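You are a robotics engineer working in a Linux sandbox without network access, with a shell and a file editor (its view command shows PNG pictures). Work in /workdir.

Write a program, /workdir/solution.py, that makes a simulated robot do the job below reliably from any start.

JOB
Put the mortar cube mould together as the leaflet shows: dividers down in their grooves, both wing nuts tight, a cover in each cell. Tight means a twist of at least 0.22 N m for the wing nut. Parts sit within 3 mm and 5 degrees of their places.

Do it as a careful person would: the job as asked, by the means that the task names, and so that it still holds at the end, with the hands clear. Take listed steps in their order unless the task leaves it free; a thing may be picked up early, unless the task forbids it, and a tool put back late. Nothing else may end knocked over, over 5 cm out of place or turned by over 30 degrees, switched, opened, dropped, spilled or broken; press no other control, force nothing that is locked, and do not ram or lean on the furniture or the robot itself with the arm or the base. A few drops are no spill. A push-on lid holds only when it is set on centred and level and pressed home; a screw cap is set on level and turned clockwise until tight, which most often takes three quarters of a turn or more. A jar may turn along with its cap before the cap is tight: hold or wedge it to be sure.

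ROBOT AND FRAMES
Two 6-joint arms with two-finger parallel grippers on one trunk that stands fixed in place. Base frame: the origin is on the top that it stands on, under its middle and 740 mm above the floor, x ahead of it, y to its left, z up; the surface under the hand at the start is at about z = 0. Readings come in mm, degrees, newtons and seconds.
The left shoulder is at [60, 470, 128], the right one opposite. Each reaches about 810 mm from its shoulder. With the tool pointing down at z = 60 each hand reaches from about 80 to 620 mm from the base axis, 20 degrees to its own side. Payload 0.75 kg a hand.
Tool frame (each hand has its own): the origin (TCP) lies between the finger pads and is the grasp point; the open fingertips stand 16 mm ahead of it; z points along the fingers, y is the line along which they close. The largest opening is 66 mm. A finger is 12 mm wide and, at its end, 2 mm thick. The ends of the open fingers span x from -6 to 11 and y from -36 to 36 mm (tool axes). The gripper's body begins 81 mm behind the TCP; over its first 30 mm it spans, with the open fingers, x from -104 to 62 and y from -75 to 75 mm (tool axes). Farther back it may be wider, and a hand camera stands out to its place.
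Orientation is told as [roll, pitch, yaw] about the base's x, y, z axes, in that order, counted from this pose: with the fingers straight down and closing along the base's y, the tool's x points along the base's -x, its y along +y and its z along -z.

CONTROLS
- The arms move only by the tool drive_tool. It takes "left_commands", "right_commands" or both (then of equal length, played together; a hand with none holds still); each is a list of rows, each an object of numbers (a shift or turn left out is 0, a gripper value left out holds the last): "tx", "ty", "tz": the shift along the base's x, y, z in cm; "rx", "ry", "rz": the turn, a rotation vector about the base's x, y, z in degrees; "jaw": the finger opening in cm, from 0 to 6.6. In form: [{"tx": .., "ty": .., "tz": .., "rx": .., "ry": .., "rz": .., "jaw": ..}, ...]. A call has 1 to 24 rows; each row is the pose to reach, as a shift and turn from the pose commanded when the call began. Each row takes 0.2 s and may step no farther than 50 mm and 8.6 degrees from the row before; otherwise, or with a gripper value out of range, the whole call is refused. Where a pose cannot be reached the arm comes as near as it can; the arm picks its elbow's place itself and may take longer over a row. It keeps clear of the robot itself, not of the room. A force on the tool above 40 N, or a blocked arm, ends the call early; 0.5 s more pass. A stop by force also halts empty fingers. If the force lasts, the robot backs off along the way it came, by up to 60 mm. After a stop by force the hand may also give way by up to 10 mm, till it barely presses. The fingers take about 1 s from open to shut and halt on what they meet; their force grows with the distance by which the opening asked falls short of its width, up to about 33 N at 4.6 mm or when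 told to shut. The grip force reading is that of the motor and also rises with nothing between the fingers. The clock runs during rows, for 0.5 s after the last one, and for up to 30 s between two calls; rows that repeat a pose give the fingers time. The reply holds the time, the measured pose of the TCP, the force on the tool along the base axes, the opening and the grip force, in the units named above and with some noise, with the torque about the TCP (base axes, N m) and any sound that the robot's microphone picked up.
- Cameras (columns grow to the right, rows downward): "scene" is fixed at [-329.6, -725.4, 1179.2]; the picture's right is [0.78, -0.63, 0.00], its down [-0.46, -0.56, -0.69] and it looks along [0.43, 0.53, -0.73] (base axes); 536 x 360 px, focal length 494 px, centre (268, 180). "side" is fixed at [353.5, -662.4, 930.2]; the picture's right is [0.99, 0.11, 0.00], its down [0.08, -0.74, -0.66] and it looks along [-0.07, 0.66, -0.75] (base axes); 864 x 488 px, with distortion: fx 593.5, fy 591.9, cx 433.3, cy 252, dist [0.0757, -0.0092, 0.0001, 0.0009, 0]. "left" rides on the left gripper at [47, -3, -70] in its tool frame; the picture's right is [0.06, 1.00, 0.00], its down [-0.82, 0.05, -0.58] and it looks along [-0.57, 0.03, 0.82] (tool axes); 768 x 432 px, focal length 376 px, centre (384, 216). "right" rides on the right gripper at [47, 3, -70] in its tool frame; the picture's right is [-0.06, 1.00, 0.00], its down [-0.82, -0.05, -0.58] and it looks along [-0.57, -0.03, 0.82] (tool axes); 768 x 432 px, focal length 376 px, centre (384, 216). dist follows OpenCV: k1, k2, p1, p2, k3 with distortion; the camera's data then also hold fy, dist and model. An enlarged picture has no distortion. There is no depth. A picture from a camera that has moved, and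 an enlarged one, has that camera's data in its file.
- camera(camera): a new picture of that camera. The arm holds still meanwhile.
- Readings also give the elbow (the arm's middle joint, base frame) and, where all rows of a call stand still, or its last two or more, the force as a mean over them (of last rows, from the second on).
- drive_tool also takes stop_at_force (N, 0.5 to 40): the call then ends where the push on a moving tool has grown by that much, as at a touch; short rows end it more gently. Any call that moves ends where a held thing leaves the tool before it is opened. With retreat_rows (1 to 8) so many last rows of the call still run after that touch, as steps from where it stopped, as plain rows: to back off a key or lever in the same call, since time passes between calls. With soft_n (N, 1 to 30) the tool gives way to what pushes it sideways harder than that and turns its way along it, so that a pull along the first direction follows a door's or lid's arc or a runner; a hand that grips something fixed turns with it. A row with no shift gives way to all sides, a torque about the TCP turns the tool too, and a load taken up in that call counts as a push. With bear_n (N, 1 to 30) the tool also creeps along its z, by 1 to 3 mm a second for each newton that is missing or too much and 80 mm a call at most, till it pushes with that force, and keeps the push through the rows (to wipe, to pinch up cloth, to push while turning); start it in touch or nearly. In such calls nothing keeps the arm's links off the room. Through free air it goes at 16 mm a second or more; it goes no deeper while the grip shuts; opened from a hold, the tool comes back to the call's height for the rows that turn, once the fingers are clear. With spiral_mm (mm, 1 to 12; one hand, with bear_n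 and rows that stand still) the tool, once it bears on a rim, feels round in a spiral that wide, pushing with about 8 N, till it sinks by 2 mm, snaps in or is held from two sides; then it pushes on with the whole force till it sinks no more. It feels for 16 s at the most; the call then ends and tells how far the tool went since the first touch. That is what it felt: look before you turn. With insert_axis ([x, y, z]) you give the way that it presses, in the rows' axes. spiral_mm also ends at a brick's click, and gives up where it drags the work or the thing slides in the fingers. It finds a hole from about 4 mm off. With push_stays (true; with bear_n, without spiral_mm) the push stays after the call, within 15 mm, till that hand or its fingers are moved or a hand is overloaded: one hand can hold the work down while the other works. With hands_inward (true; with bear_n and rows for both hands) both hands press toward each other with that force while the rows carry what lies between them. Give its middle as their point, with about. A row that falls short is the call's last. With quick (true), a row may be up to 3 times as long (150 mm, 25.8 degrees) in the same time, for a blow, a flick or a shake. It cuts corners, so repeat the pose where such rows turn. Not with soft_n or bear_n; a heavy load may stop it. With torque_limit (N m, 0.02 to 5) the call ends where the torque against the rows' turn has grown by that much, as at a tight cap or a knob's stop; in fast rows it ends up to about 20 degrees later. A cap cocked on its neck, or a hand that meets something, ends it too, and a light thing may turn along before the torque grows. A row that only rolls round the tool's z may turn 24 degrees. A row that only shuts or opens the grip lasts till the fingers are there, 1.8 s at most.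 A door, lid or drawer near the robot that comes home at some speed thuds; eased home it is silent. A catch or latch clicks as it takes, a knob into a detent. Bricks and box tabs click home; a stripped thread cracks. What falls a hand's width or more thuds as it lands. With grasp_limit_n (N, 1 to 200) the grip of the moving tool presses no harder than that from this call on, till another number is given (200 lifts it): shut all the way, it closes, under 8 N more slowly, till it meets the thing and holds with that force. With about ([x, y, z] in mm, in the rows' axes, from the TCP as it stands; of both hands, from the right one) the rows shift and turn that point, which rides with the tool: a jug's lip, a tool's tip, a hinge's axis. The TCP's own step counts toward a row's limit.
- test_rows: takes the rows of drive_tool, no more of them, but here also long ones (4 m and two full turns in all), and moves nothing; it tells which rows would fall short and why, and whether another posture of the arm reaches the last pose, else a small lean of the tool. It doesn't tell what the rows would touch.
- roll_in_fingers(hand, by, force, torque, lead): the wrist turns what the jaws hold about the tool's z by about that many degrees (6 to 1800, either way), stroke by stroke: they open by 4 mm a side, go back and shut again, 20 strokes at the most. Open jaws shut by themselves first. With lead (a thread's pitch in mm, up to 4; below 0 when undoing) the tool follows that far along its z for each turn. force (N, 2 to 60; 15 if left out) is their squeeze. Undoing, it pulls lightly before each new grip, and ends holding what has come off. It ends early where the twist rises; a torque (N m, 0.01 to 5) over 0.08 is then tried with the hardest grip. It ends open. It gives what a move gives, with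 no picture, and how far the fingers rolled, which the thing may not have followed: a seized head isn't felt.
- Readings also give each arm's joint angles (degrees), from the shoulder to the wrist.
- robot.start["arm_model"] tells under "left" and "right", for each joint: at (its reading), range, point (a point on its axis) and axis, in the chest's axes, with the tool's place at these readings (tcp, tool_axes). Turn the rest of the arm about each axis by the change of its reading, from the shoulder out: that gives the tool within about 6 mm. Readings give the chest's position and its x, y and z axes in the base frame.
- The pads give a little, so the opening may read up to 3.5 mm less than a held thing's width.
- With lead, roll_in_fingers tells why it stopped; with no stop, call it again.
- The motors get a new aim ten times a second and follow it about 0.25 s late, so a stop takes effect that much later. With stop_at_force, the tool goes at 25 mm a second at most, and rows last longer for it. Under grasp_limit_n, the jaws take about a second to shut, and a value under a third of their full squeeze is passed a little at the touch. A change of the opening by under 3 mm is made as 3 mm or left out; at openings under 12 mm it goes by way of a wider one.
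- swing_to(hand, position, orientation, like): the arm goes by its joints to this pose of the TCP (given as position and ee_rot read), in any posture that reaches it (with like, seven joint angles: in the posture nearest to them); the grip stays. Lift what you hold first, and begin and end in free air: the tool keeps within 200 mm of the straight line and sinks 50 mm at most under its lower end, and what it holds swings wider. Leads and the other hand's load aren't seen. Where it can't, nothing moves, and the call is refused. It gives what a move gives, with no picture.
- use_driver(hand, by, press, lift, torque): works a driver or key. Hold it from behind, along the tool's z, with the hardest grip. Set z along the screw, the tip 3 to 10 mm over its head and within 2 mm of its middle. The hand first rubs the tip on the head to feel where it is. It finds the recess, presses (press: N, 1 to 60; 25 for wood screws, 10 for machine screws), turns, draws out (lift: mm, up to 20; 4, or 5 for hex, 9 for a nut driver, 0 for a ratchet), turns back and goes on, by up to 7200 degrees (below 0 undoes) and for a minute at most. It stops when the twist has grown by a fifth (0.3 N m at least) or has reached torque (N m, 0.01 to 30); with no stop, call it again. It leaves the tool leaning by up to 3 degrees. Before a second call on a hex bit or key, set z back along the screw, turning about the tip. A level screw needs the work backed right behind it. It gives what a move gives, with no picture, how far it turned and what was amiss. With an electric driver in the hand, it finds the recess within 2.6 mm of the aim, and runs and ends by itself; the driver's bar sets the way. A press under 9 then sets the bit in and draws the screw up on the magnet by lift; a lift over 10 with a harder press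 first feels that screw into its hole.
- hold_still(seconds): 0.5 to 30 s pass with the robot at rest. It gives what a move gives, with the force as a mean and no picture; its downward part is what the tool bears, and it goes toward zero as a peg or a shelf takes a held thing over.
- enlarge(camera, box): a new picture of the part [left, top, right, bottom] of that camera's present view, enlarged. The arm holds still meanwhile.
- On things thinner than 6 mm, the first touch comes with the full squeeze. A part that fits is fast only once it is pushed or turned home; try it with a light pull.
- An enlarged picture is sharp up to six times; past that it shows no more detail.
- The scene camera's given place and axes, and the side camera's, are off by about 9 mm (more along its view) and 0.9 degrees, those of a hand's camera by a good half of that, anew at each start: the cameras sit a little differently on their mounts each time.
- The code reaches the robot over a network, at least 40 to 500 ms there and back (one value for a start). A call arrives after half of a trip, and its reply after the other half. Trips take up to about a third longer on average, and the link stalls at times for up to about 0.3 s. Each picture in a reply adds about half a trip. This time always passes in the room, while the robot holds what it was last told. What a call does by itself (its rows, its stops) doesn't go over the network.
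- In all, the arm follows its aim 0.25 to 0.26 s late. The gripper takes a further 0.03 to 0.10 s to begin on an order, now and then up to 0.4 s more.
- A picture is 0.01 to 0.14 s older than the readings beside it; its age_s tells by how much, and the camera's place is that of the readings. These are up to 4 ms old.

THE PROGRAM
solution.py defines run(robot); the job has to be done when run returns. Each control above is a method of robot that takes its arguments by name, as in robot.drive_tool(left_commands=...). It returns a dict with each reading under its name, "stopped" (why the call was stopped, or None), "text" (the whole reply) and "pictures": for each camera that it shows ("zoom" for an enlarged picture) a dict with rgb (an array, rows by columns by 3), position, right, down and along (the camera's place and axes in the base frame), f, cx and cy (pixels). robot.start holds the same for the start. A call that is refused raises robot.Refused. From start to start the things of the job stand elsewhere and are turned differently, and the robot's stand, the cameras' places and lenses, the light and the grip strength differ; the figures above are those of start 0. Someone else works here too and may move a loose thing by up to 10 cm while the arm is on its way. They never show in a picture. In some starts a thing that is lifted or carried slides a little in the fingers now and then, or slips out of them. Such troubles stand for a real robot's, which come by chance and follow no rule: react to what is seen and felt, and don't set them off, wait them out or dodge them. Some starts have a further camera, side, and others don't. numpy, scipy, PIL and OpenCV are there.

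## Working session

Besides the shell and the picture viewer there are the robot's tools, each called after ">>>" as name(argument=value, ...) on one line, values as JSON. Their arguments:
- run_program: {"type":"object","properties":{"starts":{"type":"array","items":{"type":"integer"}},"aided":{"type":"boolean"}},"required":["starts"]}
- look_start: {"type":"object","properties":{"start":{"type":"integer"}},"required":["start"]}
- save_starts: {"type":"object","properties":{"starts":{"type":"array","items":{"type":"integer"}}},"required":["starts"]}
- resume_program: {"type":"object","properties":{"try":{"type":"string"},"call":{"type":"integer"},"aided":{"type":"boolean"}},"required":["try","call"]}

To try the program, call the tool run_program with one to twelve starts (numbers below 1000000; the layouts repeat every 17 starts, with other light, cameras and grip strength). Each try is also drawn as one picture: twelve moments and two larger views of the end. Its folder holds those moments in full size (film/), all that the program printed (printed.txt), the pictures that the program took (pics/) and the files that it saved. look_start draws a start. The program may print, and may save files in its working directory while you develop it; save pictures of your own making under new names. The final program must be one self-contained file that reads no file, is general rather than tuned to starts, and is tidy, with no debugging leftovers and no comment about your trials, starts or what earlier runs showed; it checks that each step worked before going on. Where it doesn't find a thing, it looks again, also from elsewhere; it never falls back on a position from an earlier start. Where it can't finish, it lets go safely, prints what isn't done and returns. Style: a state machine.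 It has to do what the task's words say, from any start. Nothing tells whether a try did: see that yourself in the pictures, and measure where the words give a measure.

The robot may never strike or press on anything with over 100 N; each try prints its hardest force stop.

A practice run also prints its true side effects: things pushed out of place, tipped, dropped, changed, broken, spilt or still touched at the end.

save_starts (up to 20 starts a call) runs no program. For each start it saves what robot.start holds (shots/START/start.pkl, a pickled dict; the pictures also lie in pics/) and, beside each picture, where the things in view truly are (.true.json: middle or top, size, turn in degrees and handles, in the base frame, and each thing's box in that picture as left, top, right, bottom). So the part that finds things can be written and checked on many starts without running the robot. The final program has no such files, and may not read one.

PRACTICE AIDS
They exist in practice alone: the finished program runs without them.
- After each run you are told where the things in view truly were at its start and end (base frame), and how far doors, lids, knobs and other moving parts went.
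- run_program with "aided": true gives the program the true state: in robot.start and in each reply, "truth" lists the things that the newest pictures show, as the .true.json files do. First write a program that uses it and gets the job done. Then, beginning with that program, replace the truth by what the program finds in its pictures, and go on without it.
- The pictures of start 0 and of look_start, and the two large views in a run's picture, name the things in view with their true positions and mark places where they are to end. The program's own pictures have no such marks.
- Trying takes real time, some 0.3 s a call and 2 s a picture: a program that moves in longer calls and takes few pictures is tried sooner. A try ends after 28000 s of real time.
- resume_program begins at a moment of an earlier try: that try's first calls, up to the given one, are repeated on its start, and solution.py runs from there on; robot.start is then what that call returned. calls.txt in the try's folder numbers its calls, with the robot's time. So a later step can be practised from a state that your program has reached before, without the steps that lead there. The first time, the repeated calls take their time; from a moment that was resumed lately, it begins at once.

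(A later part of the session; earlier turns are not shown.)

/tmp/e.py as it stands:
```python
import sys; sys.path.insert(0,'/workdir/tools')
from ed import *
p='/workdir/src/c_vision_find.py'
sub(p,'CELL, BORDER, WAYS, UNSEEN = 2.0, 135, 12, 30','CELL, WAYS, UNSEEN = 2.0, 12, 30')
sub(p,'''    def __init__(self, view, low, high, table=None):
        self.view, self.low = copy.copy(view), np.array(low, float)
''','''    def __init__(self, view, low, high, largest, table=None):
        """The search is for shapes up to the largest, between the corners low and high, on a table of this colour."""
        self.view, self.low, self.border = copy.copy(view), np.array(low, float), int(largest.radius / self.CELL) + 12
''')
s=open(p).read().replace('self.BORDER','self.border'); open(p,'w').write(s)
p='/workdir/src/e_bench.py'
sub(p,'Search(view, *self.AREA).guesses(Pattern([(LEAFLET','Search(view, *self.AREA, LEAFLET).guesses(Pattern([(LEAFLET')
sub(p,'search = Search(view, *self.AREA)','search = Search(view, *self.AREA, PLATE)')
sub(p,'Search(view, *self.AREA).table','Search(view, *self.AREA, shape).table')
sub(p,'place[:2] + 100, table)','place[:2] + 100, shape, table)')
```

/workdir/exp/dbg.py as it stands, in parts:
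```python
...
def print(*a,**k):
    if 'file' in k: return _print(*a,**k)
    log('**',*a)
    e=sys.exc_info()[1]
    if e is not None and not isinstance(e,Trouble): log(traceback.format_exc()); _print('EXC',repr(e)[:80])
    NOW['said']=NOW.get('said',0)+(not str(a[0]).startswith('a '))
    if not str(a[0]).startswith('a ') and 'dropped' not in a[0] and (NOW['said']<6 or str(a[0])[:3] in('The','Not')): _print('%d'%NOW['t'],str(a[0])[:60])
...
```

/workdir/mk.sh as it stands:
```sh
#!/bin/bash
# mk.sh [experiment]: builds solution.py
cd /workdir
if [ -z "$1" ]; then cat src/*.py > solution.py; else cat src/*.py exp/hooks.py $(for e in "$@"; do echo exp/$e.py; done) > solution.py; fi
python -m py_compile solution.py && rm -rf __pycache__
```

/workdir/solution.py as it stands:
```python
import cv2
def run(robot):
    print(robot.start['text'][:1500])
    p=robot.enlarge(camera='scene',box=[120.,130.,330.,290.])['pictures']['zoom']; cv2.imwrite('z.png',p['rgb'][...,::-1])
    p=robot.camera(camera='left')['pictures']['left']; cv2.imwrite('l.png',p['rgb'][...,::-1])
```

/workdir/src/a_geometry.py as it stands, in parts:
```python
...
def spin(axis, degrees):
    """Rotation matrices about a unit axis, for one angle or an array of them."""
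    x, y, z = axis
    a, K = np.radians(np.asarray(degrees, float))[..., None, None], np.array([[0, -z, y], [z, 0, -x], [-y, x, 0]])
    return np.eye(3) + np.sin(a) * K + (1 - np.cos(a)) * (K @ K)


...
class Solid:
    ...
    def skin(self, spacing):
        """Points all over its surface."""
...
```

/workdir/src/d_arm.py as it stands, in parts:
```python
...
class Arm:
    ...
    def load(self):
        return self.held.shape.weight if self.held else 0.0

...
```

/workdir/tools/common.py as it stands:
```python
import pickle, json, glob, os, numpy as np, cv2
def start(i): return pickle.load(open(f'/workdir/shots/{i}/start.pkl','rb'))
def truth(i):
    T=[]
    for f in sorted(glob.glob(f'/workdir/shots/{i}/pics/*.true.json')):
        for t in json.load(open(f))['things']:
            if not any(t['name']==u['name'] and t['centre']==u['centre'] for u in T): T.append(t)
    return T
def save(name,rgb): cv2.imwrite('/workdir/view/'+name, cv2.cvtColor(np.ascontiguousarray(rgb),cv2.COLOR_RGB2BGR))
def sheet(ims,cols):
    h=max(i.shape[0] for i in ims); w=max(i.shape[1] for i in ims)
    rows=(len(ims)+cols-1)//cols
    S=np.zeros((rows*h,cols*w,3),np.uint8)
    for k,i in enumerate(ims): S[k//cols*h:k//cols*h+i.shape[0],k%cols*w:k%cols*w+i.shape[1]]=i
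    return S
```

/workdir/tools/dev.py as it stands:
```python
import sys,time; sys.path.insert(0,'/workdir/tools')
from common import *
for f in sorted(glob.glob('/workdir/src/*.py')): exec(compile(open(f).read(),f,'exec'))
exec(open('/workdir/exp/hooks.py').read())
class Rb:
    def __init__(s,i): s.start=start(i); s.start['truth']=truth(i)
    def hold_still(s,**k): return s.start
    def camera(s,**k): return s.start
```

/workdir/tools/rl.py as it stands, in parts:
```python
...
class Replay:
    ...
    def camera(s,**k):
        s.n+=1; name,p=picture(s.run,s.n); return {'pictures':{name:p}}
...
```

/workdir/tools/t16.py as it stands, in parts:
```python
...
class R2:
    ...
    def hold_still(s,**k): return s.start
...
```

>>> resume_program(try="067_start252", call=839)

```text
start 252: the program ran to its end; ended at 1577 s after 2 calls; force stops 1, the hardest at 40 N; side effects: mould nut0 is still touched; picture: runs/068_start252/film.png
truly, at the start (base frame, mm): mould plate middle [213.0, 44.0, 49.0], turned 1.0 degrees; mould wall middle [447.0, 239.0, 25.0], turned -95.0 degrees; mould wall middle [468.0, -4.0, 25.0], turned -90.0 degrees; divider middle [344.0, 286.0, 31.0], turned -112.0 degrees; divider middle [331.0, 252.0, 31.0], turned -112.0 degrees; divider middle [317.0, 219.0, 31.0], turned -112.0 degrees; divider middle [304.0, 186.0, 31.0], turned -112.0 degrees; filling collar middle [289.0, -236.0, 10.0], turned 11.0 degrees; spacer middle [144.0, 202.0, 10.0], turned 150.0 degrees; spacer middle [397.0, -35.0, 10.0], turned 90.0 degrees; cell cover middle [243.0, 447.0, 20.0], turned -150.0 degrees; cell cover middle [416.0, 573.0, 20.0], turned -38.0 degrees; cell cover middle [419.0, 414.0, 20.0], turned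 -128.0 degrees; wing nut middle [225.0, -53.0, 9.0], turned -2.0 degrees; wing nut middle [493.0, 221.0, 9.0], turned -94.0 degrees; pier brick middle [438.0, -359.0, 17.0], turned 93.0 degrees
truly, at the end (base frame, mm): mould plate middle [210.0, 30.0, 49.0], turned 7.0 degrees; mould wall middle [206.0, 62.0, 39.0], turned 7.0 degrees; mould wall middle [214.0, -2.0, 39.0], turned -173.0 degrees; divider middle [127.0, 20.0, 39.0], turned 7.0 degrees; divider middle [293.0, 40.0, 39.0], turned 7.0 degrees; divider middle [182.0, 27.0, 39.0], turned -173.0 degrees; divider middle [238.0, 34.0, 39.0], turned -173.0 degrees; filling collar middle [209.0, 30.0, 74.0], turned -173.0 degrees; spacer middle [334.0, 46.0, 80.0], turned -109.0 degrees; spacer middle [85.0, 15.0, 80.0], turned 180.0 degrees; cell cover middle [243.0, 447.0, 20.0], turned -150.0 degrees; cell cover middle [416.0, 573.0, 20.0], turned -38.0 degrees; cell cover middle [419.0, 414.0, 20.0], turned -128.0 degrees; wing nut middle [85.0, 14.0, 102.0], turned 61.0 degrees; wing nut middle [335.0, 46.0, 102.0], turned 165.0 degrees; keystone middle [474.0, -780.0, 36.0], turned -95.0 degrees
time_s: 1575.7
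left_position: [85.6, 50.2, 108.4]
left_ee_rot: [-10.2, -26.0, -129.2]
left_force: [-3.7, 17.9, 2.8]
left_torque: [0.27, -0.12, 0.02]
left_finger_gap: 27.3
left_gripper_force: 0.1
left_joint angles: [74.0, 11.4, 0.0, 103.2, 30.9, 62.6, -71.4]
left_elbow: [92.0, 357.0, 410.0]
right_position: [385.2, -794.3, 166.3]
right_ee_rot: [-0.2, -0.8, -44.9]
right_force: [0.2, 0.4, 0.2]
right_torque: [0.0, 0.03, -0.01]
right_finger_gap: 57.9
right_gripper_force: 0.1
right_joint angles: [-44.9, 19.8, 0.0, 74.9, -0.2, 84.6, 0.0]
right_elbow: [172.1, -581.1, 390.1]
left joints allow a turn about the tool's z of: [100.0, -240.0]
chest position: [0.1, -0.1, 128.0]
chest axes: [[1.0, 0.0, 0.0], [0.0, 1.0, 0.0], [0.0, 0.0, 1.0]]
stops so far: 1, the hardest at 40 N
```

```bash
cd /workdir; sed -n 1,320p src/c_vision.py
```

```text
# ---------------------------------------------------------------- fitting shapes to pictures


class Pose:
    """A rigid transform that a fit may change; sigma is its doubt in its own axes (mm, degrees)."""

    def __init__(self, T, sigma):
        self.expect(T, sigma)

    def expect(self, T, sigma):
        self.T, self.prior = T.copy(), T.copy()
        sigma = np.asarray(sigma, float)
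        self.sigma = np.repeat(sigma, 3) if len(sigma) == 2 else sigma
        self.spread = np.diag(self.sigma ** 2)

    @property
    def doubt(self):
        return np.sqrt(np.diag(self.spread))


def flatly(shift, twist):
    """The doubt of a thing that stands on something level."""
    return np.array([shift, shift, 0, 0, 0, twist])


def chained(chain):
    T = np.eye(4)
    for link in chain:
        T = T @ (link.T if isinstance(link, Pose) else link)
    return T


class Body:
    """A shape at the end of a chain of transforms."""

    def __init__(self, shape, *chain):
        self.shape, self.chain = shape, chain

    @property
    def T(self):
        return chained(self.chain)

    @property
    def middle(self):
        return carry(self.T, self.shape.middle)

    def distance(self, other):
        return min(a.shape.distance(carry(inv(a.T) @ b.T, b.shape.skin)) for a, b in ((self, other), (other, self)))


def paints(rgb):
    """How much each colour looks like each kind of surface, from 0 to 1."""
    r, g, b = np.moveaxis(np.asarray(rgb, np.float32) + 3, -1, 0)
    warm, yellow, blue = np.log(r / g), np.log(g / b), np.log(b / r)

    def above(value, limit, width):
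        return np.clip((value - limit) / width + 0.5, 0, 1)

    return {
        "orange": above(warm, 0.36, 0.16),
        "brass": np.maximum(above(yellow, 0.55, 0.3) * above(-warm, -0.52, 0.2), above(g, 200, 40)),
        "wood": above(-blue, 0.3, 0.2) * above(-warm, -0.55, 0.2),
        "blue": above(blue, 0.3, 0.2),
        "grey": above(-np.abs(blue), -0.45, 0.2),
        "dark": above(-np.abs(blue), -0.3, 0.2) * above(-g, -130, 60),
        "white": above(-np.abs(blue), -0.45, 0.2) * above(g, 90, 40),
    }


class View:
    """One picture, the chain that leads to its camera, and what stands in it."""

    def __init__(self, picture, *chain):
        rgb = picture["rgb"]
        self.f, self.centre = picture["f"], np.array([picture["cx"], picture["cy"]]) - 0.5
        if np.any(picture.get("dist", 0)):
            lens = np.array([[self.f, 0, self.centre[0]], [0, picture.get("fy", self.f), self.centre[1]], [0, 0, 1]])
            plain = lens.copy()
            plain[1, 1] = self.f
            rgb = cv2.undistort(rgb, lens, np.asarray(picture["dist"], float), None, plain)
        self.rgb, self.chain = rgb, chain
        self.size = np.array(rgb.shape[1::-1])
        self.bodies, self.screens = [], []
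        self._levels = {}

    @property
    def T(self):
        return chained(self.chain)

    def level(self, step):
        """The picture, smoothed for reading it at steps of so many pixels."""
        if step not in self._levels:
            self._levels[step] = cv2.GaussianBlur(self.rgb.astype(np.float32), (0, 0), 0.6 * step)
        return self._levels[step]

    def project(self, points):
        local = carry(inv(self.T), points)
        depth = np.maximum(local[..., 2], 1e-3)
        return self.centre + self.f * local[..., :2] / depth[..., None], depth

    def inside(self, pixels, margin=2):
        return np.all((pixels > margin) & (pixels < self.size - 1 - margin), -1)

    def hidden(self, points, paint=None):
        """Which points lie behind something, or behind something of this paint."""
        eye, hidden = self.T[:3, 3], np.zeros(len(points), bool)
        for body in self.bodies + self.screens:
            if paint in (None, body.shape.paint):
                back = inv(body.T)
                hidden |= body.shape.hides(carry(back, points), carry(back, eye))
        return hidden

    def read(self, pixels, step=1):
        pixels = pixels.astype(np.float32)
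        return cv2.remap(self.level(step), pixels[..., 0], pixels[..., 1], cv2.INTER_LINEAR,
                         borderMode=cv2.BORDER_REPLICATE)


def camera_frame(picture):
    R = np.array([picture["right"], picture["down"], picture["along"]], float).T
    u, _, v = np.linalg.svd(R)
    return frame(picture["position"], u @ v)


class Edges:
    """The edge samples of one body that one view should show, and what it shows near them.

    A face should have its body's paint, unless it is seen so flatly that it mirrors what is around it.
    """

    PEAKS, GRAZING = 4, (0.2, 0.55)

    def __init__(self, view, body, spacing=5.0):
        self.view, self.body = view, body
        T, camera = body.T, view.T
        eye = carry(inv(T), camera[:3, 3])
        s, run = body.shape.edges_for(eye)
        ray = unit(eye - s[:, 0])
        facing = np.einsum("nkj,nj->nk", s[:, 2:4], ray)
        pixels, depth = view.project(carry(T, s[:, 0]))
        tangent = view.project(carry(T, s[:, 0] + 0.1 * s[:, 1]))[0] - pixels
        keep = (facing.max(1) > 0.03) & (depth > 15) & view.inside(pixels) & (norm(np.cross(s[:, 1], ray), axis=1) > 0.2)
        stride = norm(np.diff(pixels, axis=0, prepend=pixels[:1]), axis=1).clip(0, spacing)
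        keep &= np.diff(np.floor(np.cumsum(stride) / spacing + 1e-6), prepend=-1) > 0
        index = np.flatnonzero(keep)
        if len(index):
            lifted = s[index, 0] + 0.15 * unit(s[index, 2] + s[index, 3]) + 0.6 * ray[index]
            index = index[~view.hidden(carry(T, lifted))]
        self.index, self.local, self.run = index, s[index, 0], run[index]
        self.pixels, self.scale = pixels[index], view.f / depth[index]
        self.across = unit(np.cross(s[index, 1], ray[index])) @ T[:3, :3].T
        self.tangent = unit(tangent[index])
        self.normal = self.tangent[:, ::-1] * [-1, 1]
        reach = [np.sum((view.project(carry(T, self.local + 0.1 * s[index, k]))[0] - self.pixels) * self.normal, 1)
                 for k in (4, 5)]
        own_colour = np.interp(facing[index], self.GRAZING, (0, 0.85)).T
        self.painted = [np.max(own_colour * (side * np.array(reach) > 0), 0)[:, None] for side in (-1, 1)]

    def __len__(self):
        return len(self.index)

    def offsets(self):
        """How far each sample has moved across its edge since it was laid out, in pixels."""
        return np.sum((self.view.project(carry(self.body.T, self.local))[0] - self.pixels) * self.normal, 1)

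    def slopes(self, columns, count):
        """Change of those offsets with each free number of the poses."""
        points, camera = carry(self.body.T, self.local), self.view.T
        local = carry(inv(camera), points)
        g = np.c_[self.normal, -np.sum(self.normal * local[:, :2], 1) / local[:, 2]]
        g = (g * (self.view.f / local[:, 2:])) @ camera[:3, :3].T
        J = np.zeros((len(self), count))
        for chain, sign in ((self.body.chain, 1), (self.view.chain, -1)):
            for k, link in enumerate(chain):
                if isinstance(link, Pose) and link in columns:
                    W = chained(chain[:k + 1])
                    block = np.c_[g @ W[:3, :3], np.radians(np.cross(points - W[:3, 3], g) @ W[:3, :3])]
                    J[:, columns[link]] += sign * block[:, link.sigma > 0]
        return J

    def search(self, reach):
        """Find the colour steps within reach pixels across each sample."""
        self.step = step = int(np.clip(2 ** np.ceil(np.log2(max(reach / 24, 1))), 1, 8))
        half = int(reach / step) + 4
        across = np.arange(-half, half + 1) * step
        line = self.pixels[:, None] + across[:, None] * self.normal[:, None]
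        colour = np.mean([self.view.read(line + t * step * self.tangent[:, None], step) for t in (-1.6, 0, 1.6)], 0)
        level = np.sqrt(colour + 10)
        change = np.zeros(colour.shape[:2])
        change[:, 1:-1] = norm(level[:, 2:] - level[:, :-2], axis=2)
        change[~self.view.inside(line, 0)] = 0
        strength = change ** 2 / (change ** 2 + 0.6 ** 2)
        paint = paints(colour)[self.body.shape.paint]
        for side, painted in zip((2, -2), self.painted):
            strength *= 1 - painted * (1 - np.roll(paint, side, 1))
        left, right = np.roll(change, 1, 1), np.roll(change, -1, 1)
        strength[(change <= left) | (change < right) | (change < 0.15)] = 0
        strength[:, :2] = strength[:, -2:] = 0
        place = across + step * 0.5 * (right - left) / np.maximum(2 * change - left - right, 1e-6)
        best = np.argsort(-strength * (1 - 0.3 * np.abs(across) / across[-1]), 1)[:, :self.PEAKS]
        self.strength = np.take_along_axis(strength, best, 1)
        self.found = np.where(self.strength > 0, np.take_along_axis(place, best, 1), 1e3)
        self.tolerance = np.hypot(0.7 * step, 0.2 * self.scale)
        shared = np.bincount(self.run)[self.run]
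        self.weight = 1 / ((0.4 * step) ** 2 + shared * ((0.2 * step) ** 2 + (0.08 * self.scale) ** 2))

    def matches(self):
        """For each sample, from 0 to 1, how well the picture shows an edge where it now lies."""
        miss = (self.found - self.offsets()[:, None]) / (1.5 * self.tolerance[:, None])
        return (np.minimum(self.strength * 1.6, 1) * np.exp(-0.5 * miss ** 2)).max(1)

    def faint(self):
        """Which samples have the same paint on both sides, so that they may well not show."""
        camera, faint = self.view.T, np.ones(len(self), bool)
        for side in (-1, 1):
            beside = self.pixels + side * self.normal * (1 + self.scale[:, None])
            rays = np.c_[(beside - self.view.centre) / self.view.f, np.ones(len(self))]
            faint &= self.view.hidden(carry(camera, rays * (self.view.f / self.scale[:, None] + 80)), self.body.shape.paint)
        return faint


class Fit:
    """Moves the given poses till the edges of the views' bodies lie on the pictures' edges.

    Each round searches less widely than the last. While the search is still wide it narrows slowly.
    """

    random = np.random.default_rng(0)

    def __init__(self, views, poses, rounds=3, spacing=5.0, reach=90):
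        self.columns, self.count = {}, 0
        for pose in poses:
            free = int(np.sum(pose.sigma > 0))
            self.columns[pose] = slice(self.count, self.count + free)
            self.count += free
        self.sigma = np.concatenate([p.sigma[p.sigma > 0] for p in poses] + [[]])
        spread, done = np.diag(self.sigma ** 2), 0
        for k in range(rounds + 3):
            self.edges = [e for v in views for b in v.bodies if len(e := Edges(v, b, spacing))]
            if not self.edges:
                return
            J = [e.slopes(self.columns, self.count) for e in self.edges]
            doubts = [np.sqrt(np.einsum("ij,ij->i", j @ spread, j)) for j in J]
            for e, doubt in zip(self.edges, doubts):
                e.search(np.clip(2.5 * np.percentile(doubt, 80) + 0.6 * e.scale.mean(), 5, reach))
            wide = np.percentile(np.concatenate(doubts), 80) > 12
            if self.count:
                covariance = self._solve(np.vstack(J), np.concatenate(doubts), spread, 24 if k == 0 or wide else 6)
                spread = (0.15 if wide else 0.02) * spread + 9 * covariance
            done += not wide
            if done == rounds:
                break
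        for pose, columns in self.columns.items():
            pose.spread = np.zeros((6, 6))
            pose.spread[np.ix_(pose.sigma > 0, pose.sigma > 0)] = covariance[columns, columns]

    def _solve(self, J, doubt, spread, tries):
        found, strength, tolerance, weight = (
            np.concatenate([getattr(e, name) for e in self.edges])
            for name in ("found", "strength", "tolerance", "weight"))
        away = np.concatenate([step_between(p.prior, p.T)[p.sigma > 0] for p in self.columns])
        prior = self.sigma ** -2
        worth = 0.25 * np.sqrt(np.minimum(weight * tolerance ** 2, 1))

        def likeness(steps, width):
            miss = (found - (steps @ J.T)[..., None]) / width[:, None]
            return strength * np.exp(-0.5 * np.minimum(miss * miss, 60))

        def score(steps, width):
            return 4 * likeness(steps, width).max(-1) @ worth - 0.5 * (away + steps) ** 2 @ prior

        def improve(steps, width):
            like = likeness(steps, width)
            total = like.sum(-1)
            aim = (like * found).sum(-1) / np.maximum(total, 1e-12)
            w = weight * (tolerance / width) ** 2 * total / (total + 0.25)
            H = np.array([(J.T * row) @ J for row in w]) + np.diag(prior)
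            return np.linalg.solve(H, ((w * aim) @ J - prior * away)[..., None])[..., 0], H

        root = np.linalg.cholesky(spread + 1e-12 * np.eye(self.count))
        draws = self.random.standard_normal((12 * tries, self.count)) @ root.T
        draws = draws[np.argsort(-score(draws, np.hypot(tolerance, 0.3 * doubt)))[:tries]]
        steps = np.vstack([np.zeros(self.count), draws])
        for part in (0.5, 0.35, 0.25, 0.17, 0.11, 0.07, 0.04, 0.02):
            steps = improve(steps, np.hypot(tolerance, part * doubt))[0]
        steps = np.vstack([np.zeros(self.count), steps])
        steps = steps[np.argsort(-score(steps, 1.5 * tolerance))[:3]]
        for part in (1.5, 1.2, 1, 1, 1):
            steps, H = improve(steps, part * tolerance)
        best = np.argmax(score(steps, tolerance))
        for pose, columns in self.columns.items():
            step = np.zeros(6)
            step[pose.sigma > 0] = steps[best, columns]
            pose.T = nudge(pose.T, step)
        return np.linalg.inv(H[best])

    def support(self, bodies=None):
        """The share of the edges, of all bodies or of these, that the pictures confirm, and their length in mm."""
        chosen = [e for e in self.edges if bodies is None or e.body in bodies]
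        if not chosen:
            return 0.0, 0.0
        length, match, faint = np.concatenate([(5 / e.scale, e.matches(), e.faint()) for e in chosen], 1)
        return float(np.average(match, weights=1 - 0.7 * faint * (1 - match))), float(length.sum())

    def weakest(self, bodies):
        """That share for the edges that pin the first body along one of its axes, for the axis where it is least."""
        chosen = [e for e in self.edges if e.body in bodies]
        if not chosen:
            return 0.0
        match, faint = np.concatenate([(e.matches(), e.faint()) for e in chosen], 1)
        weights = (np.vstack([e.across for e in chosen]) @ bodies[0].T[:3, :3]).T ** 2 * (1 - 0.7 * faint * (1 - match))
        return float(np.min((weights @ match + 5 * self.support(bodies)[0]) / (weights.sum(1) + 5)))
```

```bash
cd /workdir; for d in runs/*; do s=${d##*start}; if [[ $s =~ ^[0-9]+$ ]] && (( s % 17 == 14 )) && [ -f $d/log.txt ]; then n=$(grep -c "roll " $d/log.txt); [ $n -gt 10 ] && { echo $d $n; grep "roll " $d/log.txt | tail -5 | cut -c1-100; }; fi; done | tail -32; for d in runs/05[7-9]* runs/06*; do [ -f $d/log.txt ] && grep -o "roll . tilt [0-9]*" $d/log.txt | sort -u | sed "s/^/$(( ${d##*start} % 17 )) /"; done | sort -n | uniq -c | awk '$5>=14{printf "L%s %s%s x%s; ",$2,$4,$6,$1}'
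```

```text
runs/037_start82 27
 897 1881.2   roll l tilt 7 -54->32 of 162 twist 0.51 turned 1840 True
 915 1915.3   roll l tilt 32 8->165 of 162 twist 0.30 turned 1750 False
 933 1956.4   roll l tilt 32 -118->102 of 102 twist 0.06 turned 1866 False
 966 2011.7   roll l tilt 32 -92->-35 of 128 twist 0.74 turned 2047 True
 981 2035.4   roll l tilt 7 -14->36 of 162 twist 0.72 turned 1886 True
runs/049_start167 24
 771 1288.6   roll l tilt 7 -52->161 of 162 twist 0.09 turned 1505 False
 782 1312.5   roll l tilt 7 -52->162 of 162 twist 0.11 turned 1678 False
 803 1347.4   roll l tilt 7 -46->103 of 162 twist 0.58 turned 1852 True
 815 1374.3   roll l tilt 32 -78->143 of 142 twist 0.62 turned 1749 True
 834 1405.2   roll l tilt 7 -116->-67 of 104 twist 0.90 turned 1961 True
runs/061_start201 24
 791 1391.6   roll l tilt 32 -28->161 of 162 twist 0.18 turned 1386 False
 800 1417.2   roll l tilt 32 -34->161 of 162 twist 0.20 turned 1535 False
 811 1446.7   roll l tilt 32 -38->163 of 162 twist 0.55 turned 1690 True
 830 1484.0   roll l tilt 7 -138->18 of 66 twist 0.52 turned 1749 True
 846 1510.2   roll l tilt 32 -84->-28 of 136 twist 0.68 turned 1851 True
runs/066_start235 23
 847 1457.9   roll l tilt 7 -90->130 of 130 twist 0.02 turned 1436 False
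 858 1483.5   roll l tilt 7 -80->139 of 140 twist 0.09 turned 1616 False
 871 1509.6   roll l tilt 7 -70->131 of 150 twist 0.51 turned 1795 True
 892 1557.0   roll l tilt 32 -138->63 of 62 twist 0.64 turned 1749 True
 907 1580.4   roll l tilt 7 -88->-39 of 132 twist 0.59 turned 1957 True
L0 l0 x3; L0 r7 x3; L1 l0 x4; L1 l14 x1; L1 r14 x3; L2 l0 x3; L2 r0 x3; L3 l0 x4; L3 r0 x4; L4 l0 x3; L4 l7 x2; L4 r7 x1; L5 l0 x3; L5 r7 x3; L6 l0 x3; L6 l7 x3; L7 l0 x2; L7 r7 x2; L8 l0 x2; L8 l7 x2; L9 l0 x2; L9 r0 x2; L10 l0 x1; L10 l21 x1; L11 l0 x2; L11 l7 x2; L12 l0 x2; L12 r0 x2; L13 l0 x2; L13 r0 x2; L14 l32 x2; L14 l7 x2; L15 l0 x2; L15 r7 x2; L16 l0 x3; L16 r7 x3; 
```

```bash
cd /workdir/tools; cat > t50.py <<'E'
from dev import *
import pickle
m=pickle.load(open(sorted(glob.glob('/workdir/shots/*/start.pkl'))[0],'rb'))['arm_model']['left']; print([j['range'] for j in (m['joints'] if 'joints' in m else m.values()) if isinstance(j,dict) and 'range' in j] if isinstance(m,dict) else m)
W=np.array([(8.85, 3), (15.1, 5.75), (21.85, 14.5), (21.8, 24), (14.1, 24), (7.5, 12.35)]); E=ConvexHull(W).equations
P={s:(p:=FINGERS[s].solids[0].skin(0.8))[p[:,2]>-22] for s in (-1,1)}
def ev(t,g,s,h):
    a=np.array([np.sin(np.radians(t)),0,-np.cos(np.radians(t))]); R0=np.c_[np.cross(Y,a),Y,a]; eng=[];col=[]
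    for rho in range(0,360,20):
        R=R0@spin(Z,rho)
        for side in (-1,1):
            p=(P[side]+Y*side*g/2)@R.T+np.array([s,0,h])-8*a; r,z=np.hypot(p[:,0],p[:,1]),p[:,2]
            eng.append(-(np.c_[r,z]@E[:,:2].T+E[:,2]).max(1).min())
            col.append(max(np.minimum(9.05-r,12.35-z).max(),np.minimum(11-r,-z).max()))
    return min(eng),max(col)
for t in (0,14,21,27,32,37):
    h=17+15*(1-np.cos(np.radians(t))); print(t,'now h %.1f'%h,np.round(ev(t,29,0,h),1))
    res=[]
    for g in (23,25,27,29):
        for s in (0,-1.5,-3,-4.5):
            for h in (14,15.5,17,18.5):
                e,c=ev(t,g,s,h); res.append((round(e-max(c+1,0)*.7,1),g,s,h,round(e,1),round(c,1)))
    print('   ',[tuple(map(float,r)) for r in sorted(res)[::-1][:4]])
E
cd ..; ./mk.sh dbg; cd tools; python t50.py
```

```text
[]
0 now h 17.0 [ 5.5 -5.5]
    [(5.6, 29.0, 0.0, 14.0, 5.6, -5.5), (5.6, 27.0, 0.0, 18.5, 5.6, -4.5), (5.6, 23.0, 0.0, 18.5, 5.6, -2.5), (5.6, 23.0, 0.0, 17.0, 5.6, -2.5)]
14 now h 17.4 [ 5.5 -3.1]
    [(5.5, 29.0, 0.0, 18.5, 5.5, -3.1), (5.5, 29.0, 0.0, 17.0, 5.5, -3.1), (5.5, 29.0, 0.0, 14.0, 5.5, -2.4), (5.5, 27.0, 0.0, 15.5, 5.5, -2.2)]
21 now h 18.0 [ 5.5 -1.7]
    [(5.5, 29.0, 0.0, 17.0, 5.5, -1.7), (5.5, 27.0, -1.5, 18.5, 5.5, -2.2), (5.5, 25.0, -1.5, 17.0, 5.5, -1.3), (5.4, 29.0, 0.0, 18.5, 5.4, -1.7)]
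27 now h 18.6 [ 5.1 -0.3]
    [(4.9, 27.0, -1.5, 18.5, 5.0, -0.9), (4.7, 29.0, 0.0, 18.5, 5.2, -0.3), (4.7, 27.0, -1.5, 17.0, 4.8, -0.9), (4.7, 25.0, -1.5, 17.0, 5.3, -0.0)]
32 now h 19.3 [4.  0.9]
    [(3.7, 29.0, -1.5, 18.5, 4.0, -0.6), (3.5, 27.0, -1.5, 18.5, 4.4, 0.3), (3.4, 25.0, -1.5, 17.0, 4.8, 1.1), (3.3, 27.0, -3.0, 18.5, 3.3, -1.2)]
37 now h 20.0 [1.8 2.2]
    [(2.3, 29.0, -3.0, 18.5, 2.4, -0.8), (2.0, 27.0, -1.5, 17.0, 3.8, 1.5), (1.9, 27.0, 0.0, 17.0, 4.7, 3.0), (1.9, 27.0, -3.0, 17.0, 2.6, 0.0)]
```

```bash
cd /workdir; cat > exp/rollprobe.py <<'E'
import cv2, numpy as np
from scipy.spatial.transform import Rotation
SHIFT=(0,0,0)
def run(robot):
    r=robot.start; ims=[]
    def show(r): print(r['left_position'],r['left_joint angles'][-1],r['left_force'],r['left_torque'],r['left_finger_gap'],r['stopped'])
    show(r); z=Rotation.from_euler('xyz',r['left_ee_rot'],degrees=True).apply([0,0,-1]); print(z)
    if any(SHIFT): show(robot.drive_tool(left_commands=[dict(zip(('tx','ty','tz'),np.array(SHIFT)/10))]*2))
    for k in range(9):
        ims.append(cv2.resize(robot.camera(camera='left')['pictures']['left']['rgb'][30:330,200:600,::-1],None,fx=.9,fy=.9))
        r=robot.drive_tool(left_commands=[dict(zip(('rx','ry','rz'),map(float,z*a))) for a in (7,14,21)],torque_limit=0.3); show(r)
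        if r['stopped']: break
    ims+=[0*ims[0]]*(9-len(ims)); cv2.imwrite('/workdir/view/a.png' if 0 else 'a.png',np.vstack([np.hstack(ims[k:k+3]) for k in (0,3,6)]))
E
cp exp/rollprobe.py solution.py; python - <<'E'
import pickle,glob
m=pickle.load(open(sorted(glob.glob('/workdir/shots/*/start.pkl'))[0],'rb'))['arm_model']['left']; print(str(m)[:700])
E
```

```text
{'at': [1.97, -15.73, 0.0, 97.94, 0.0, 98.24, 1.84], 'range': [[-175.0, 175.0], [-104.0, 70.0], [0.0, 0.0], [2.0, 178.0], [-175.0, 175.0], [-105.0, 126.0], [-175.0, 175.0]], 'point': [[60.0, 470.0, -48.0], [60.0, 470.0, 0.0], [60.0, 470.0, 0.0], [36.0, 470.8, 304.9], [234.0, 464.0, 332.1], [333.0, 460.6, 345.6], [332.2, 460.6, 240.9]], 'axis': [[0.0, 0.0, -1.0], [0.0344, 0.9994, 0.0], [0.0, 0.0, 0.0], [0.0344, 0.9994, 0.0], [-0.9902, 0.034, -0.1356], [0.0344, 0.9994, 0.0], [0.0077, -0.0003, 1.0]], 'slides': [False, False, False, False, False, False, False], 'tcp': [331.6, 460.7, 145.9], 'tool_axes': [[-1.0, 0.0014, 0.0069], [0.0014, 1.0, 0.0003], [-0.0069, 0.0003, -1.0]]}
```

>>> resume_program(try="067_start252", call=838)

```text
start 252: the program ran to its end; ended at 1578 s after 10 calls; force stops 1, the hardest at 40 N; side effects: none; picture: runs/069_start252/film.png
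truly, at the start (base frame, mm): mould plate middle [213.0, 44.0, 49.0], turned 1.0 degrees; mould wall middle [447.0, 239.0, 25.0], turned -95.0 degrees; mould wall middle [468.0, -4.0, 25.0], turned -90.0 degrees; divider middle [344.0, 286.0, 31.0], turned -112.0 degrees; divider middle [331.0, 252.0, 31.0], turned -112.0 degrees; divider middle [317.0, 219.0, 31.0], turned -112.0 degrees; divider middle [304.0, 186.0, 31.0], turned -112.0 degrees; filling collar middle [289.0, -236.0, 10.0], turned 11.0 degrees; spacer middle [144.0, 202.0, 10.0], turned 150.0 degrees; spacer middle [397.0, -35.0, 10.0], turned 90.0 degrees; cell cover middle [243.0, 447.0, 20.0], turned -150.0 degrees; cell cover middle [416.0, 573.0, 20.0], turned -38.0 degrees; cell cover middle [419.0, 414.0, 20.0], turned -128.0 degrees; wing nut middle [225.0, -53.0, 9.0], turned -2.0 degrees; wing nut middle [493.0, 221.0, 9.0], turned -94.0 degrees; pier brick middle [438.0, -359.0, 17.0], turned 93.0 degrees
truly, at the end (base frame, mm): mould plate middle [213.0, 43.0, 49.0], turned 1.0 degrees; mould wall middle [212.0, 75.0, 39.0], turned 1.0 degrees; mould wall middle [213.0, 11.0, 39.0], turned -179.0 degrees; divider middle [129.0, 41.0, 39.0], turned 1.0 degrees; divider middle [297.0, 45.0, 39.0], turned 1.0 degrees; divider middle [184.0, 43.0, 39.0], turned -179.0 degrees; divider middle [241.0, 43.0, 39.0], turned -179.0 degrees; filling collar middle [212.0, 43.0, 74.0], turned -179.0 degrees; spacer middle [338.0, 46.0, 80.0], turned -114.0 degrees; spacer middle [87.0, 41.0, 80.0], turned 174.0 degrees; cell cover middle [243.0, 447.0, 20.0], turned -150.0 degrees; cell cover middle [416.0, 573.0, 20.0], turned -38.0 degrees; cell cover middle [419.0, 414.0, 20.0], turned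 -128.0 degrees; wing nut middle [87.0, 40.0, 102.0], turned 67.0 degrees; wing nut middle [338.0, 47.0, 102.0], turned 159.0 degrees; keystone middle [474.0, -780.0, 36.0], turned -95.0 degrees
[89.2, 42.1, 108.1] 137.7 [0.5, -1.2, -1.0] [0.01, -0.08, 0.02] 28.1 None
[-0.41190913 -0.24295833 -0.87823808]
[91.8, 43.2, 108.0] 116.7 [1.6, -1.5, -1.0] [-0.1, -0.29, 0.13] 28.3 None
[91.5, 42.5, 109.5] 96.3 [1.7, 1.0, 0.8] [-0.03, -0.21, 0.32] 29.5 None
[91.3, 41.9, 112.3] 75.7 [0.3, 4.7, 1.9] [-0.14, -0.19, 0.45] 29.7 None
[87.8, 42.9, 114.7] 54.5 [-0.7, 7.1, 7.7] [-0.12, -0.03, 0.44] 29.8 None
[82.0, 46.9, 116.2] 34.0 [-1.6, 2.5, -0.4] [-0.17, -0.34, 0.08] 28.3 stopped in row 3 (left hand): the held thing left the tool; the commanded pose is now the measured one
```

View /workdir/runs/069_start252/a.png

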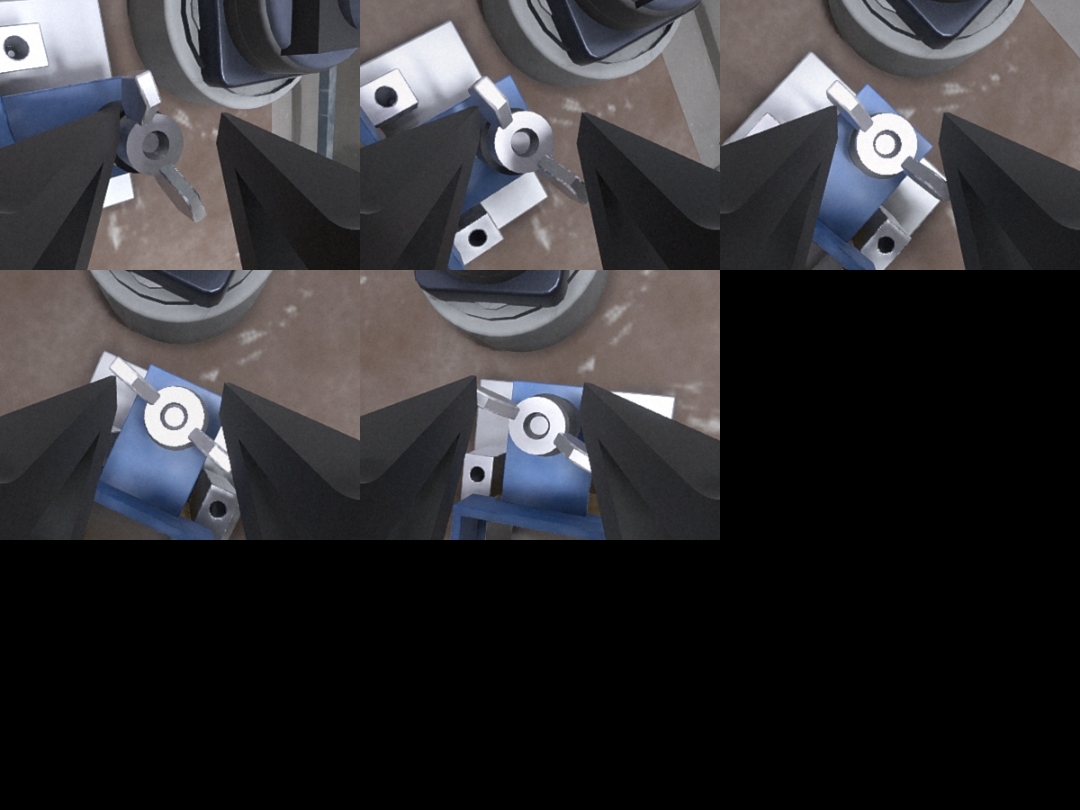

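```bash
cd /workdir; cat > exp/rollprobe.py <<'E'
import cv2, numpy as np
from scipy.spatial.transform import Rotation
SHIFT=(0,0,0); GAIN=0.7
def run(robot):
    r=robot.start; ims=[]; z=Rotation.from_euler('xyz',r['left_ee_rot'],degrees=True).apply([0,0,-1])
    p0=np.array(r['left_position'])+SHIFT; total=np.zeros(3)
    def show(r): print((r['left_position']-p0).round(1),r['left_joint angles'][-1],np.round(r['left_force']),'%.2f'%(-np.dot(r['left_torque'],z)),total.round(),r['stopped'] or '')
    show(robot.drive_tool(left_commands=[dict(zip(('rx','ry','rz'),map(float,z*a))) for a in (7,14,21)]))
    for k in range(22):
        d=GAIN*(p0-r['left_position']); total+=d
        r=robot.drive_tool(left_commands=[dict(zip(('tx','ty','tz','rx','ry','rz'),map(float,np.r_[d/10,z*3])))]); r=robot.hold_still(seconds=.5); show(r)
        if k%3==0: ims.append(cv2.resize(robot.camera(camera='left')['pictures']['left']['rgb'][30:330,200:600,::-1],None,fx=.9,fy=.9))
        if r['stopped'] or -np.dot(r['left_torque'],z)>.7: break
    ims+=[0*ims[0]]*(9-len(ims)); cv2.imwrite('a.png',np.vstack([np.hstack(ims[k:k+3]) for k in (0,3,6)]))
E
cp exp/rollprobe.py solution.py
```

```text
(no output)
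```

>>> resume_program(try="067_start252", call=838)

```text
start 252: the program ran to its end; ended at 1624 s after 53 calls; force stops 0; side effects: mould nut0 is still touched; picture: runs/070_start252/film.png
truly, at the start (base frame, mm): mould plate middle [213.0, 44.0, 49.0], turned 1.0 degrees; mould wall middle [447.0, 239.0, 25.0], turned -95.0 degrees; mould wall middle [468.0, -4.0, 25.0], turned -90.0 degrees; divider middle [344.0, 286.0, 31.0], turned -112.0 degrees; divider middle [331.0, 252.0, 31.0], turned -112.0 degrees; divider middle [317.0, 219.0, 31.0], turned -112.0 degrees; divider middle [304.0, 186.0, 31.0], turned -112.0 degrees; filling collar middle [289.0, -236.0, 10.0], turned 11.0 degrees; spacer middle [144.0, 202.0, 10.0], turned 150.0 degrees; spacer middle [397.0, -35.0, 10.0], turned 90.0 degrees; cell cover middle [243.0, 447.0, 20.0], turned -150.0 degrees; cell cover middle [416.0, 573.0, 20.0], turned -38.0 degrees; cell cover middle [419.0, 414.0, 20.0], turned -128.0 degrees; wing nut middle [225.0, -53.0, 9.0], turned -2.0 degrees; wing nut middle [493.0, 221.0, 9.0], turned -94.0 degrees; pier brick middle [438.0, -359.0, 17.0], turned 93.0 degrees
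truly, at the end (base frame, mm): mould plate middle [212.0, 44.0, 49.0], turned 1.0 degrees; mould wall middle [212.0, 75.0, 39.0], turned 1.0 degrees; mould wall middle [213.0, 11.0, 39.0], turned -179.0 degrees; divider middle [129.0, 41.0, 39.0], turned 1.0 degrees; divider middle [297.0, 45.0, 39.0], turned 1.0 degrees; divider middle [184.0, 43.0, 39.0], turned -179.0 degrees; divider middle [241.0, 44.0, 39.0], turned -179.0 degrees; filling collar middle [212.0, 43.0, 74.0], turned -179.0 degrees; spacer middle [338.0, 46.0, 80.0], turned -115.0 degrees; spacer middle [86.0, 41.0, 80.0], turned 173.0 degrees; cell cover middle [243.0, 447.0, 20.0], turned -150.0 degrees; cell cover middle [416.0, 573.0, 20.0], turned -38.0 degrees; cell cover middle [419.0, 414.0, 20.0], turned -128.0 degrees; wing nut middle [86.0, 41.0, 102.0], turned 54.0 degrees; wing nut middle [338.0, 46.0, 102.0], turned 159.0 degrees; keystone middle [474.0, -780.0, 36.0], turned -95.0 degrees
[2.2 1.2 0. ] 116.8 [ 2.  1. -2.] -0.00 [0. 0. 0.] 
[2.4 1.3 0.1] 114.2 [ 0.  5. -3.] 0.21 [0. 0. 0.] 
[2.4 1.1 0.3] 111.1 [ 2.  3. -0.] 0.09 [-2. -1. -0.] 
[2.4 0.9 0.4] 108.4 [2. 3. 1.] 0.13 [-3. -2. -0.] 
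[2.3 0.3 0.6] 105.5 [4. 4. 0.] 0.23 [-5. -2. -1.] 
[2.1 0.  0.6] 102.8 [7. 3. 2.] 0.19 [-7. -3. -1.] 
[ 2.  -0.3  0.4] 99.9 [ 9. -3.  5.] 0.15 [-8. -3. -1.] 
[ 1.7 -0.9  0.5] 97.0 [8. 1. 2.] 0.30 [-10.  -2.  -2.] 
[ 1.6 -1.1  0.7] 94.4 [8. 6. 1.] 0.37 [-11.  -2.  -2.] 
[ 1.3 -1.3  0.7] 91.4 [13. -7.  8.] 0.31 [-12.  -1.  -3.] 
[ 0.8 -1.3  0.7] 88.4 [ 14. -11.   7.] 0.28 [-13.   0.  -3.] 
[ 0.6 -1.4  0.7] 85.6 [ 14. -12.   7.] 0.34 [-13.   1.  -4.] 
[ 0.3 -1.6  0.3] 82.4 [ 14. -15.   7.] 0.34 [-14.   2.  -4.] 
[-0.1 -1.5  0.3] 79.3 [ 14. -17.   8.] 0.34 [-14.   3.  -4.] 
[-0.3 -0.8 -0.1] 76.1 [ 11. -12.   2.] 0.29 [-14.   4.  -4.] 
[-0.1 -0.2 -0.5] 73.0 [ 13. -16.   3.] 0.32 [-14.   5.  -4.] 
[ 0.2  0.1 -0.9] 69.8 [ 12. -17.   3.] 0.29 [-14.   5.  -4.] 
[ 0.4  0.2 -1.1] 67.2 [ 10. -11.   1.] 0.33 [-14.   5.  -3.] 
[ 0.8  0.4 -1.2] 64.2 [ 9. -9. -0.] 0.37 [-14.   5.  -3.] 
[ 1.1  0.7 -1.2] 61.4 [10. -8. -3.] 0.39 [-15.   4.  -2.] 
[ 1.2  0.8 -1.1] 59.0 [ 8. -4. -6.] 0.50 [-15.   4.  -1.] 
[ 1.3  0.8 -1.1] 56.5 [11. -6. -5.] 0.56 [-16.   3.  -0.] 
[ 1.4  1.1 -0.7] 53.7 [ 9. -0. -5.] 0.63 [-17.   3.   1.]
```

```bash
cd /workdir; sed -i 's/d=GAIN\*(p0-r\[.left_position.\])/d=GAIN*(p0-r["left_position"])*[0,0,1]/; s/range(22)/range(28)/; s/k%3==0/k%4==0/' exp/rollprobe.py; cp exp/rollprobe.py solution.py; grep -n "d=GAIN" solution.py
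```

```text
10:        d=GAIN*(p0-r["left_position"])*[0,0,1]; total+=d
```

>>> resume_program(try="067_start252", call=838)

```text
start 252: the program ran to its end; ended at 1638 s after 64 calls; force stops 2, the hardest at 51 N; side effects: mould nut0 is still touched; picture: runs/071_start252/film.png
truly, at the start (base frame, mm): mould plate middle [213.0, 44.0, 49.0], turned 1.0 degrees; mould wall middle [447.0, 239.0, 25.0], turned -95.0 degrees; mould wall middle [468.0, -4.0, 25.0], turned -90.0 degrees; divider middle [344.0, 286.0, 31.0], turned -112.0 degrees; divider middle [331.0, 252.0, 31.0], turned -112.0 degrees; divider middle [317.0, 219.0, 31.0], turned -112.0 degrees; divider middle [304.0, 186.0, 31.0], turned -112.0 degrees; filling collar middle [289.0, -236.0, 10.0], turned 11.0 degrees; spacer middle [144.0, 202.0, 10.0], turned 150.0 degrees; spacer middle [397.0, -35.0, 10.0], turned 90.0 degrees; cell cover middle [243.0, 447.0, 20.0], turned -150.0 degrees; cell cover middle [416.0, 573.0, 20.0], turned -38.0 degrees; cell cover middle [419.0, 414.0, 20.0], turned -128.0 degrees; wing nut middle [225.0, -53.0, 9.0], turned -2.0 degrees; wing nut middle [493.0, 221.0, 9.0], turned -94.0 degrees; pier brick middle [438.0, -359.0, 17.0], turned 93.0 degrees
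truly, at the end (base frame, mm): mould plate middle [212.0, 43.0, 49.0], turned 1.0 degrees; mould wall middle [212.0, 75.0, 39.0], turned 1.0 degrees; mould wall middle [214.0, 11.0, 39.0], turned -179.0 degrees; divider middle [297.0, 45.0, 39.0], turned 1.0 degrees; divider middle [184.0, 42.0, 39.0], turned -178.0 degrees; divider middle [241.0, 43.0, 39.0], turned -179.0 degrees; filling collar middle [212.0, 43.0, 74.0], turned -179.0 degrees; spacer middle [338.0, 46.0, 80.0], turned -114.0 degrees; spacer middle [87.0, 41.0, 80.0], turned 174.0 degrees; cell cover middle [243.0, 447.0, 20.0], turned -150.0 degrees; cell cover middle [416.0, 573.0, 20.0], turned -38.0 degrees; cell cover middle [419.0, 414.0, 20.0], turned -128.0 degrees; wing nut middle [87.0, 40.0, 102.0], turned 70.0 degrees; wing nut middle [338.0, 46.0, 102.0], turned 159.0 degrees; keystone middle [474.0, -780.0, 36.0], turned -95.0 degrees; skewback middle [348.0, -886.0, 19.0], turned -94.0 degrees
[2.2 1.2 0. ] 116.8 [ 2.  1. -2.] -0.00 [0. 0. 0.] 
[2.4 1.3 0.1] 114.2 [ 0.  5. -3.] 0.21 [0. 0. 0.] 
[2.4 1.2 0.4] 111.0 [ 3. -1.  0.] 0.09 [ 0.  0. -0.] 
[2.4 1.1 0.5] 108.5 [-1.  3. -2.] 0.20 [ 0.  0. -0.] 
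[2.2 0.8 1. ] 104.9 [-0.  5.  0.] 0.19 [ 0.  0. -1.] 
[2.2 0.7 1.1] 102.2 [2. 1. 2.] 0.21 [ 0.  0. -1.] 
[2.1 0.4 1.4] 98.7 [-0.  2.  1.] 0.18 [ 0.  0. -2.] 
[2.4 0.2 1.7] 95.5 [1. 2. 3.] 0.18 [ 0.  0. -3.] 
[2.4 0.  1.9] 92.8 [ 4. -2.  8.] 0.20 [ 0.  0. -4.] 
[ 2.1 -0.1  2.3] 89.9 [1. 5. 6.] 0.35 [ 0.  0. -6.] 
[ 2.  -0.4  2.6] 86.7 [ 4.  0. 12.] 0.26 [ 0.  0. -7.] 
[ 2.  -0.9  2.7] 83.8 [ 4.  2. 12.] 0.35 [ 0.  0. -9.] 
[ 1.9 -1.1  3. ] 80.8 [ 4.  3. 15.] 0.37 [  0.   0. -11.] 
[ 1.6 -1.4  3.5] 77.0 [ 5. -1. 21.] 0.37 [  0.   0. -13.] 
[ 0.9 -1.8  3.4] 73.8 [ 5. -1. 22.] 0.39 [  0.   0. -16.] 
[ 0.4 -1.9  3.9] 70.3 [ 4.  3. 23.] 0.33 [  0.   0. -18.] 
[-0.7 -2.1  4.4] 67.2 [ 2.  8. 26.] 0.37 [  0.   0. -21.] 
[-1.2 -2.2  4.6] 64.2 [ 4.  6. 32.] 0.38 [  0.   0. -24.] 
[-2.  -2.5  5. ] 61.1 [ 5.  8. 37.] 0.42 [  0.   0. -27.] 
[-2.6 -3.   5.6] 60.4 [-1.  3. -1.] 0.03 [  0.   0. -30.] 
[-3.4 -3.   5.9] 57.2 [ 1. -1.  8.] 0.06 [  0.   0. -34.] 
[-4.3 -2.9  6.2] 54.1 [ 2.  0. 13.] 0.15 [  0.   0. -39.] 
[-5.3 -2.6  6.6] 50.5 [ 2.  2. 20.] 0.25 [  0.   0. -43.] 
[-6.1 -2.2  6.9] 47.3 [ 2.  7. 26.] 0.39 [  0.   0. -47.] 
[-7.3 -2.   7.5] 44.5 [-2. 17. 29.] 0.60 [  0.   0. -52.] 
[-8.  -1.5  7.4] 43.3 [ 2. -3.  2.] -0.07 [  0.   0. -58.] 
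[-8.8 -1.7  7.9] 40.5 [-2.  6.  8.] 0.19 [  0.   0. -63.] 
[-9.7 -1.3  8.1] 37.6 [-0.  8. 16.] 0.29 [  0.   0. -68.] 
[-10.8  -0.5   8.3] 34.0 [ 1. 10. 24.] 0.44 [  0.   0. -74.]
```

```bash
cd /workdir; grep -l "75\b\|-78\|-80" exp/*.py | head; ls exp backup
```

```text
exp/e1.py
exp/e21.py
exp/e9.py
exp/hooks.py
exp/kin.py
backup:
solution_067.py
src_0204
src_0245
src_0330
src_0425
src_0540
src_0610
src_0730
src_0840
src_0900
src_1050
src_1200
src_1400
src_1545

exp:
base.py
dbg.py
drop.py
e1.py
e10.py
e11.py
e12.py
e13.py
e14.py
e15.py
e16.py
e17.py
e18.py
e19.py
e2.py
e20.py
e21.py
e22.py
e23.py
e3.py
e4.py
e5.py
e6.py
e7.py
e8.py
e9.py
hooks.py
kin.py
nuts.py
peek.py
r.py
rollprobe.py
skills.py
until.py
walk.py
walls.py
wig.py
wr.py
```

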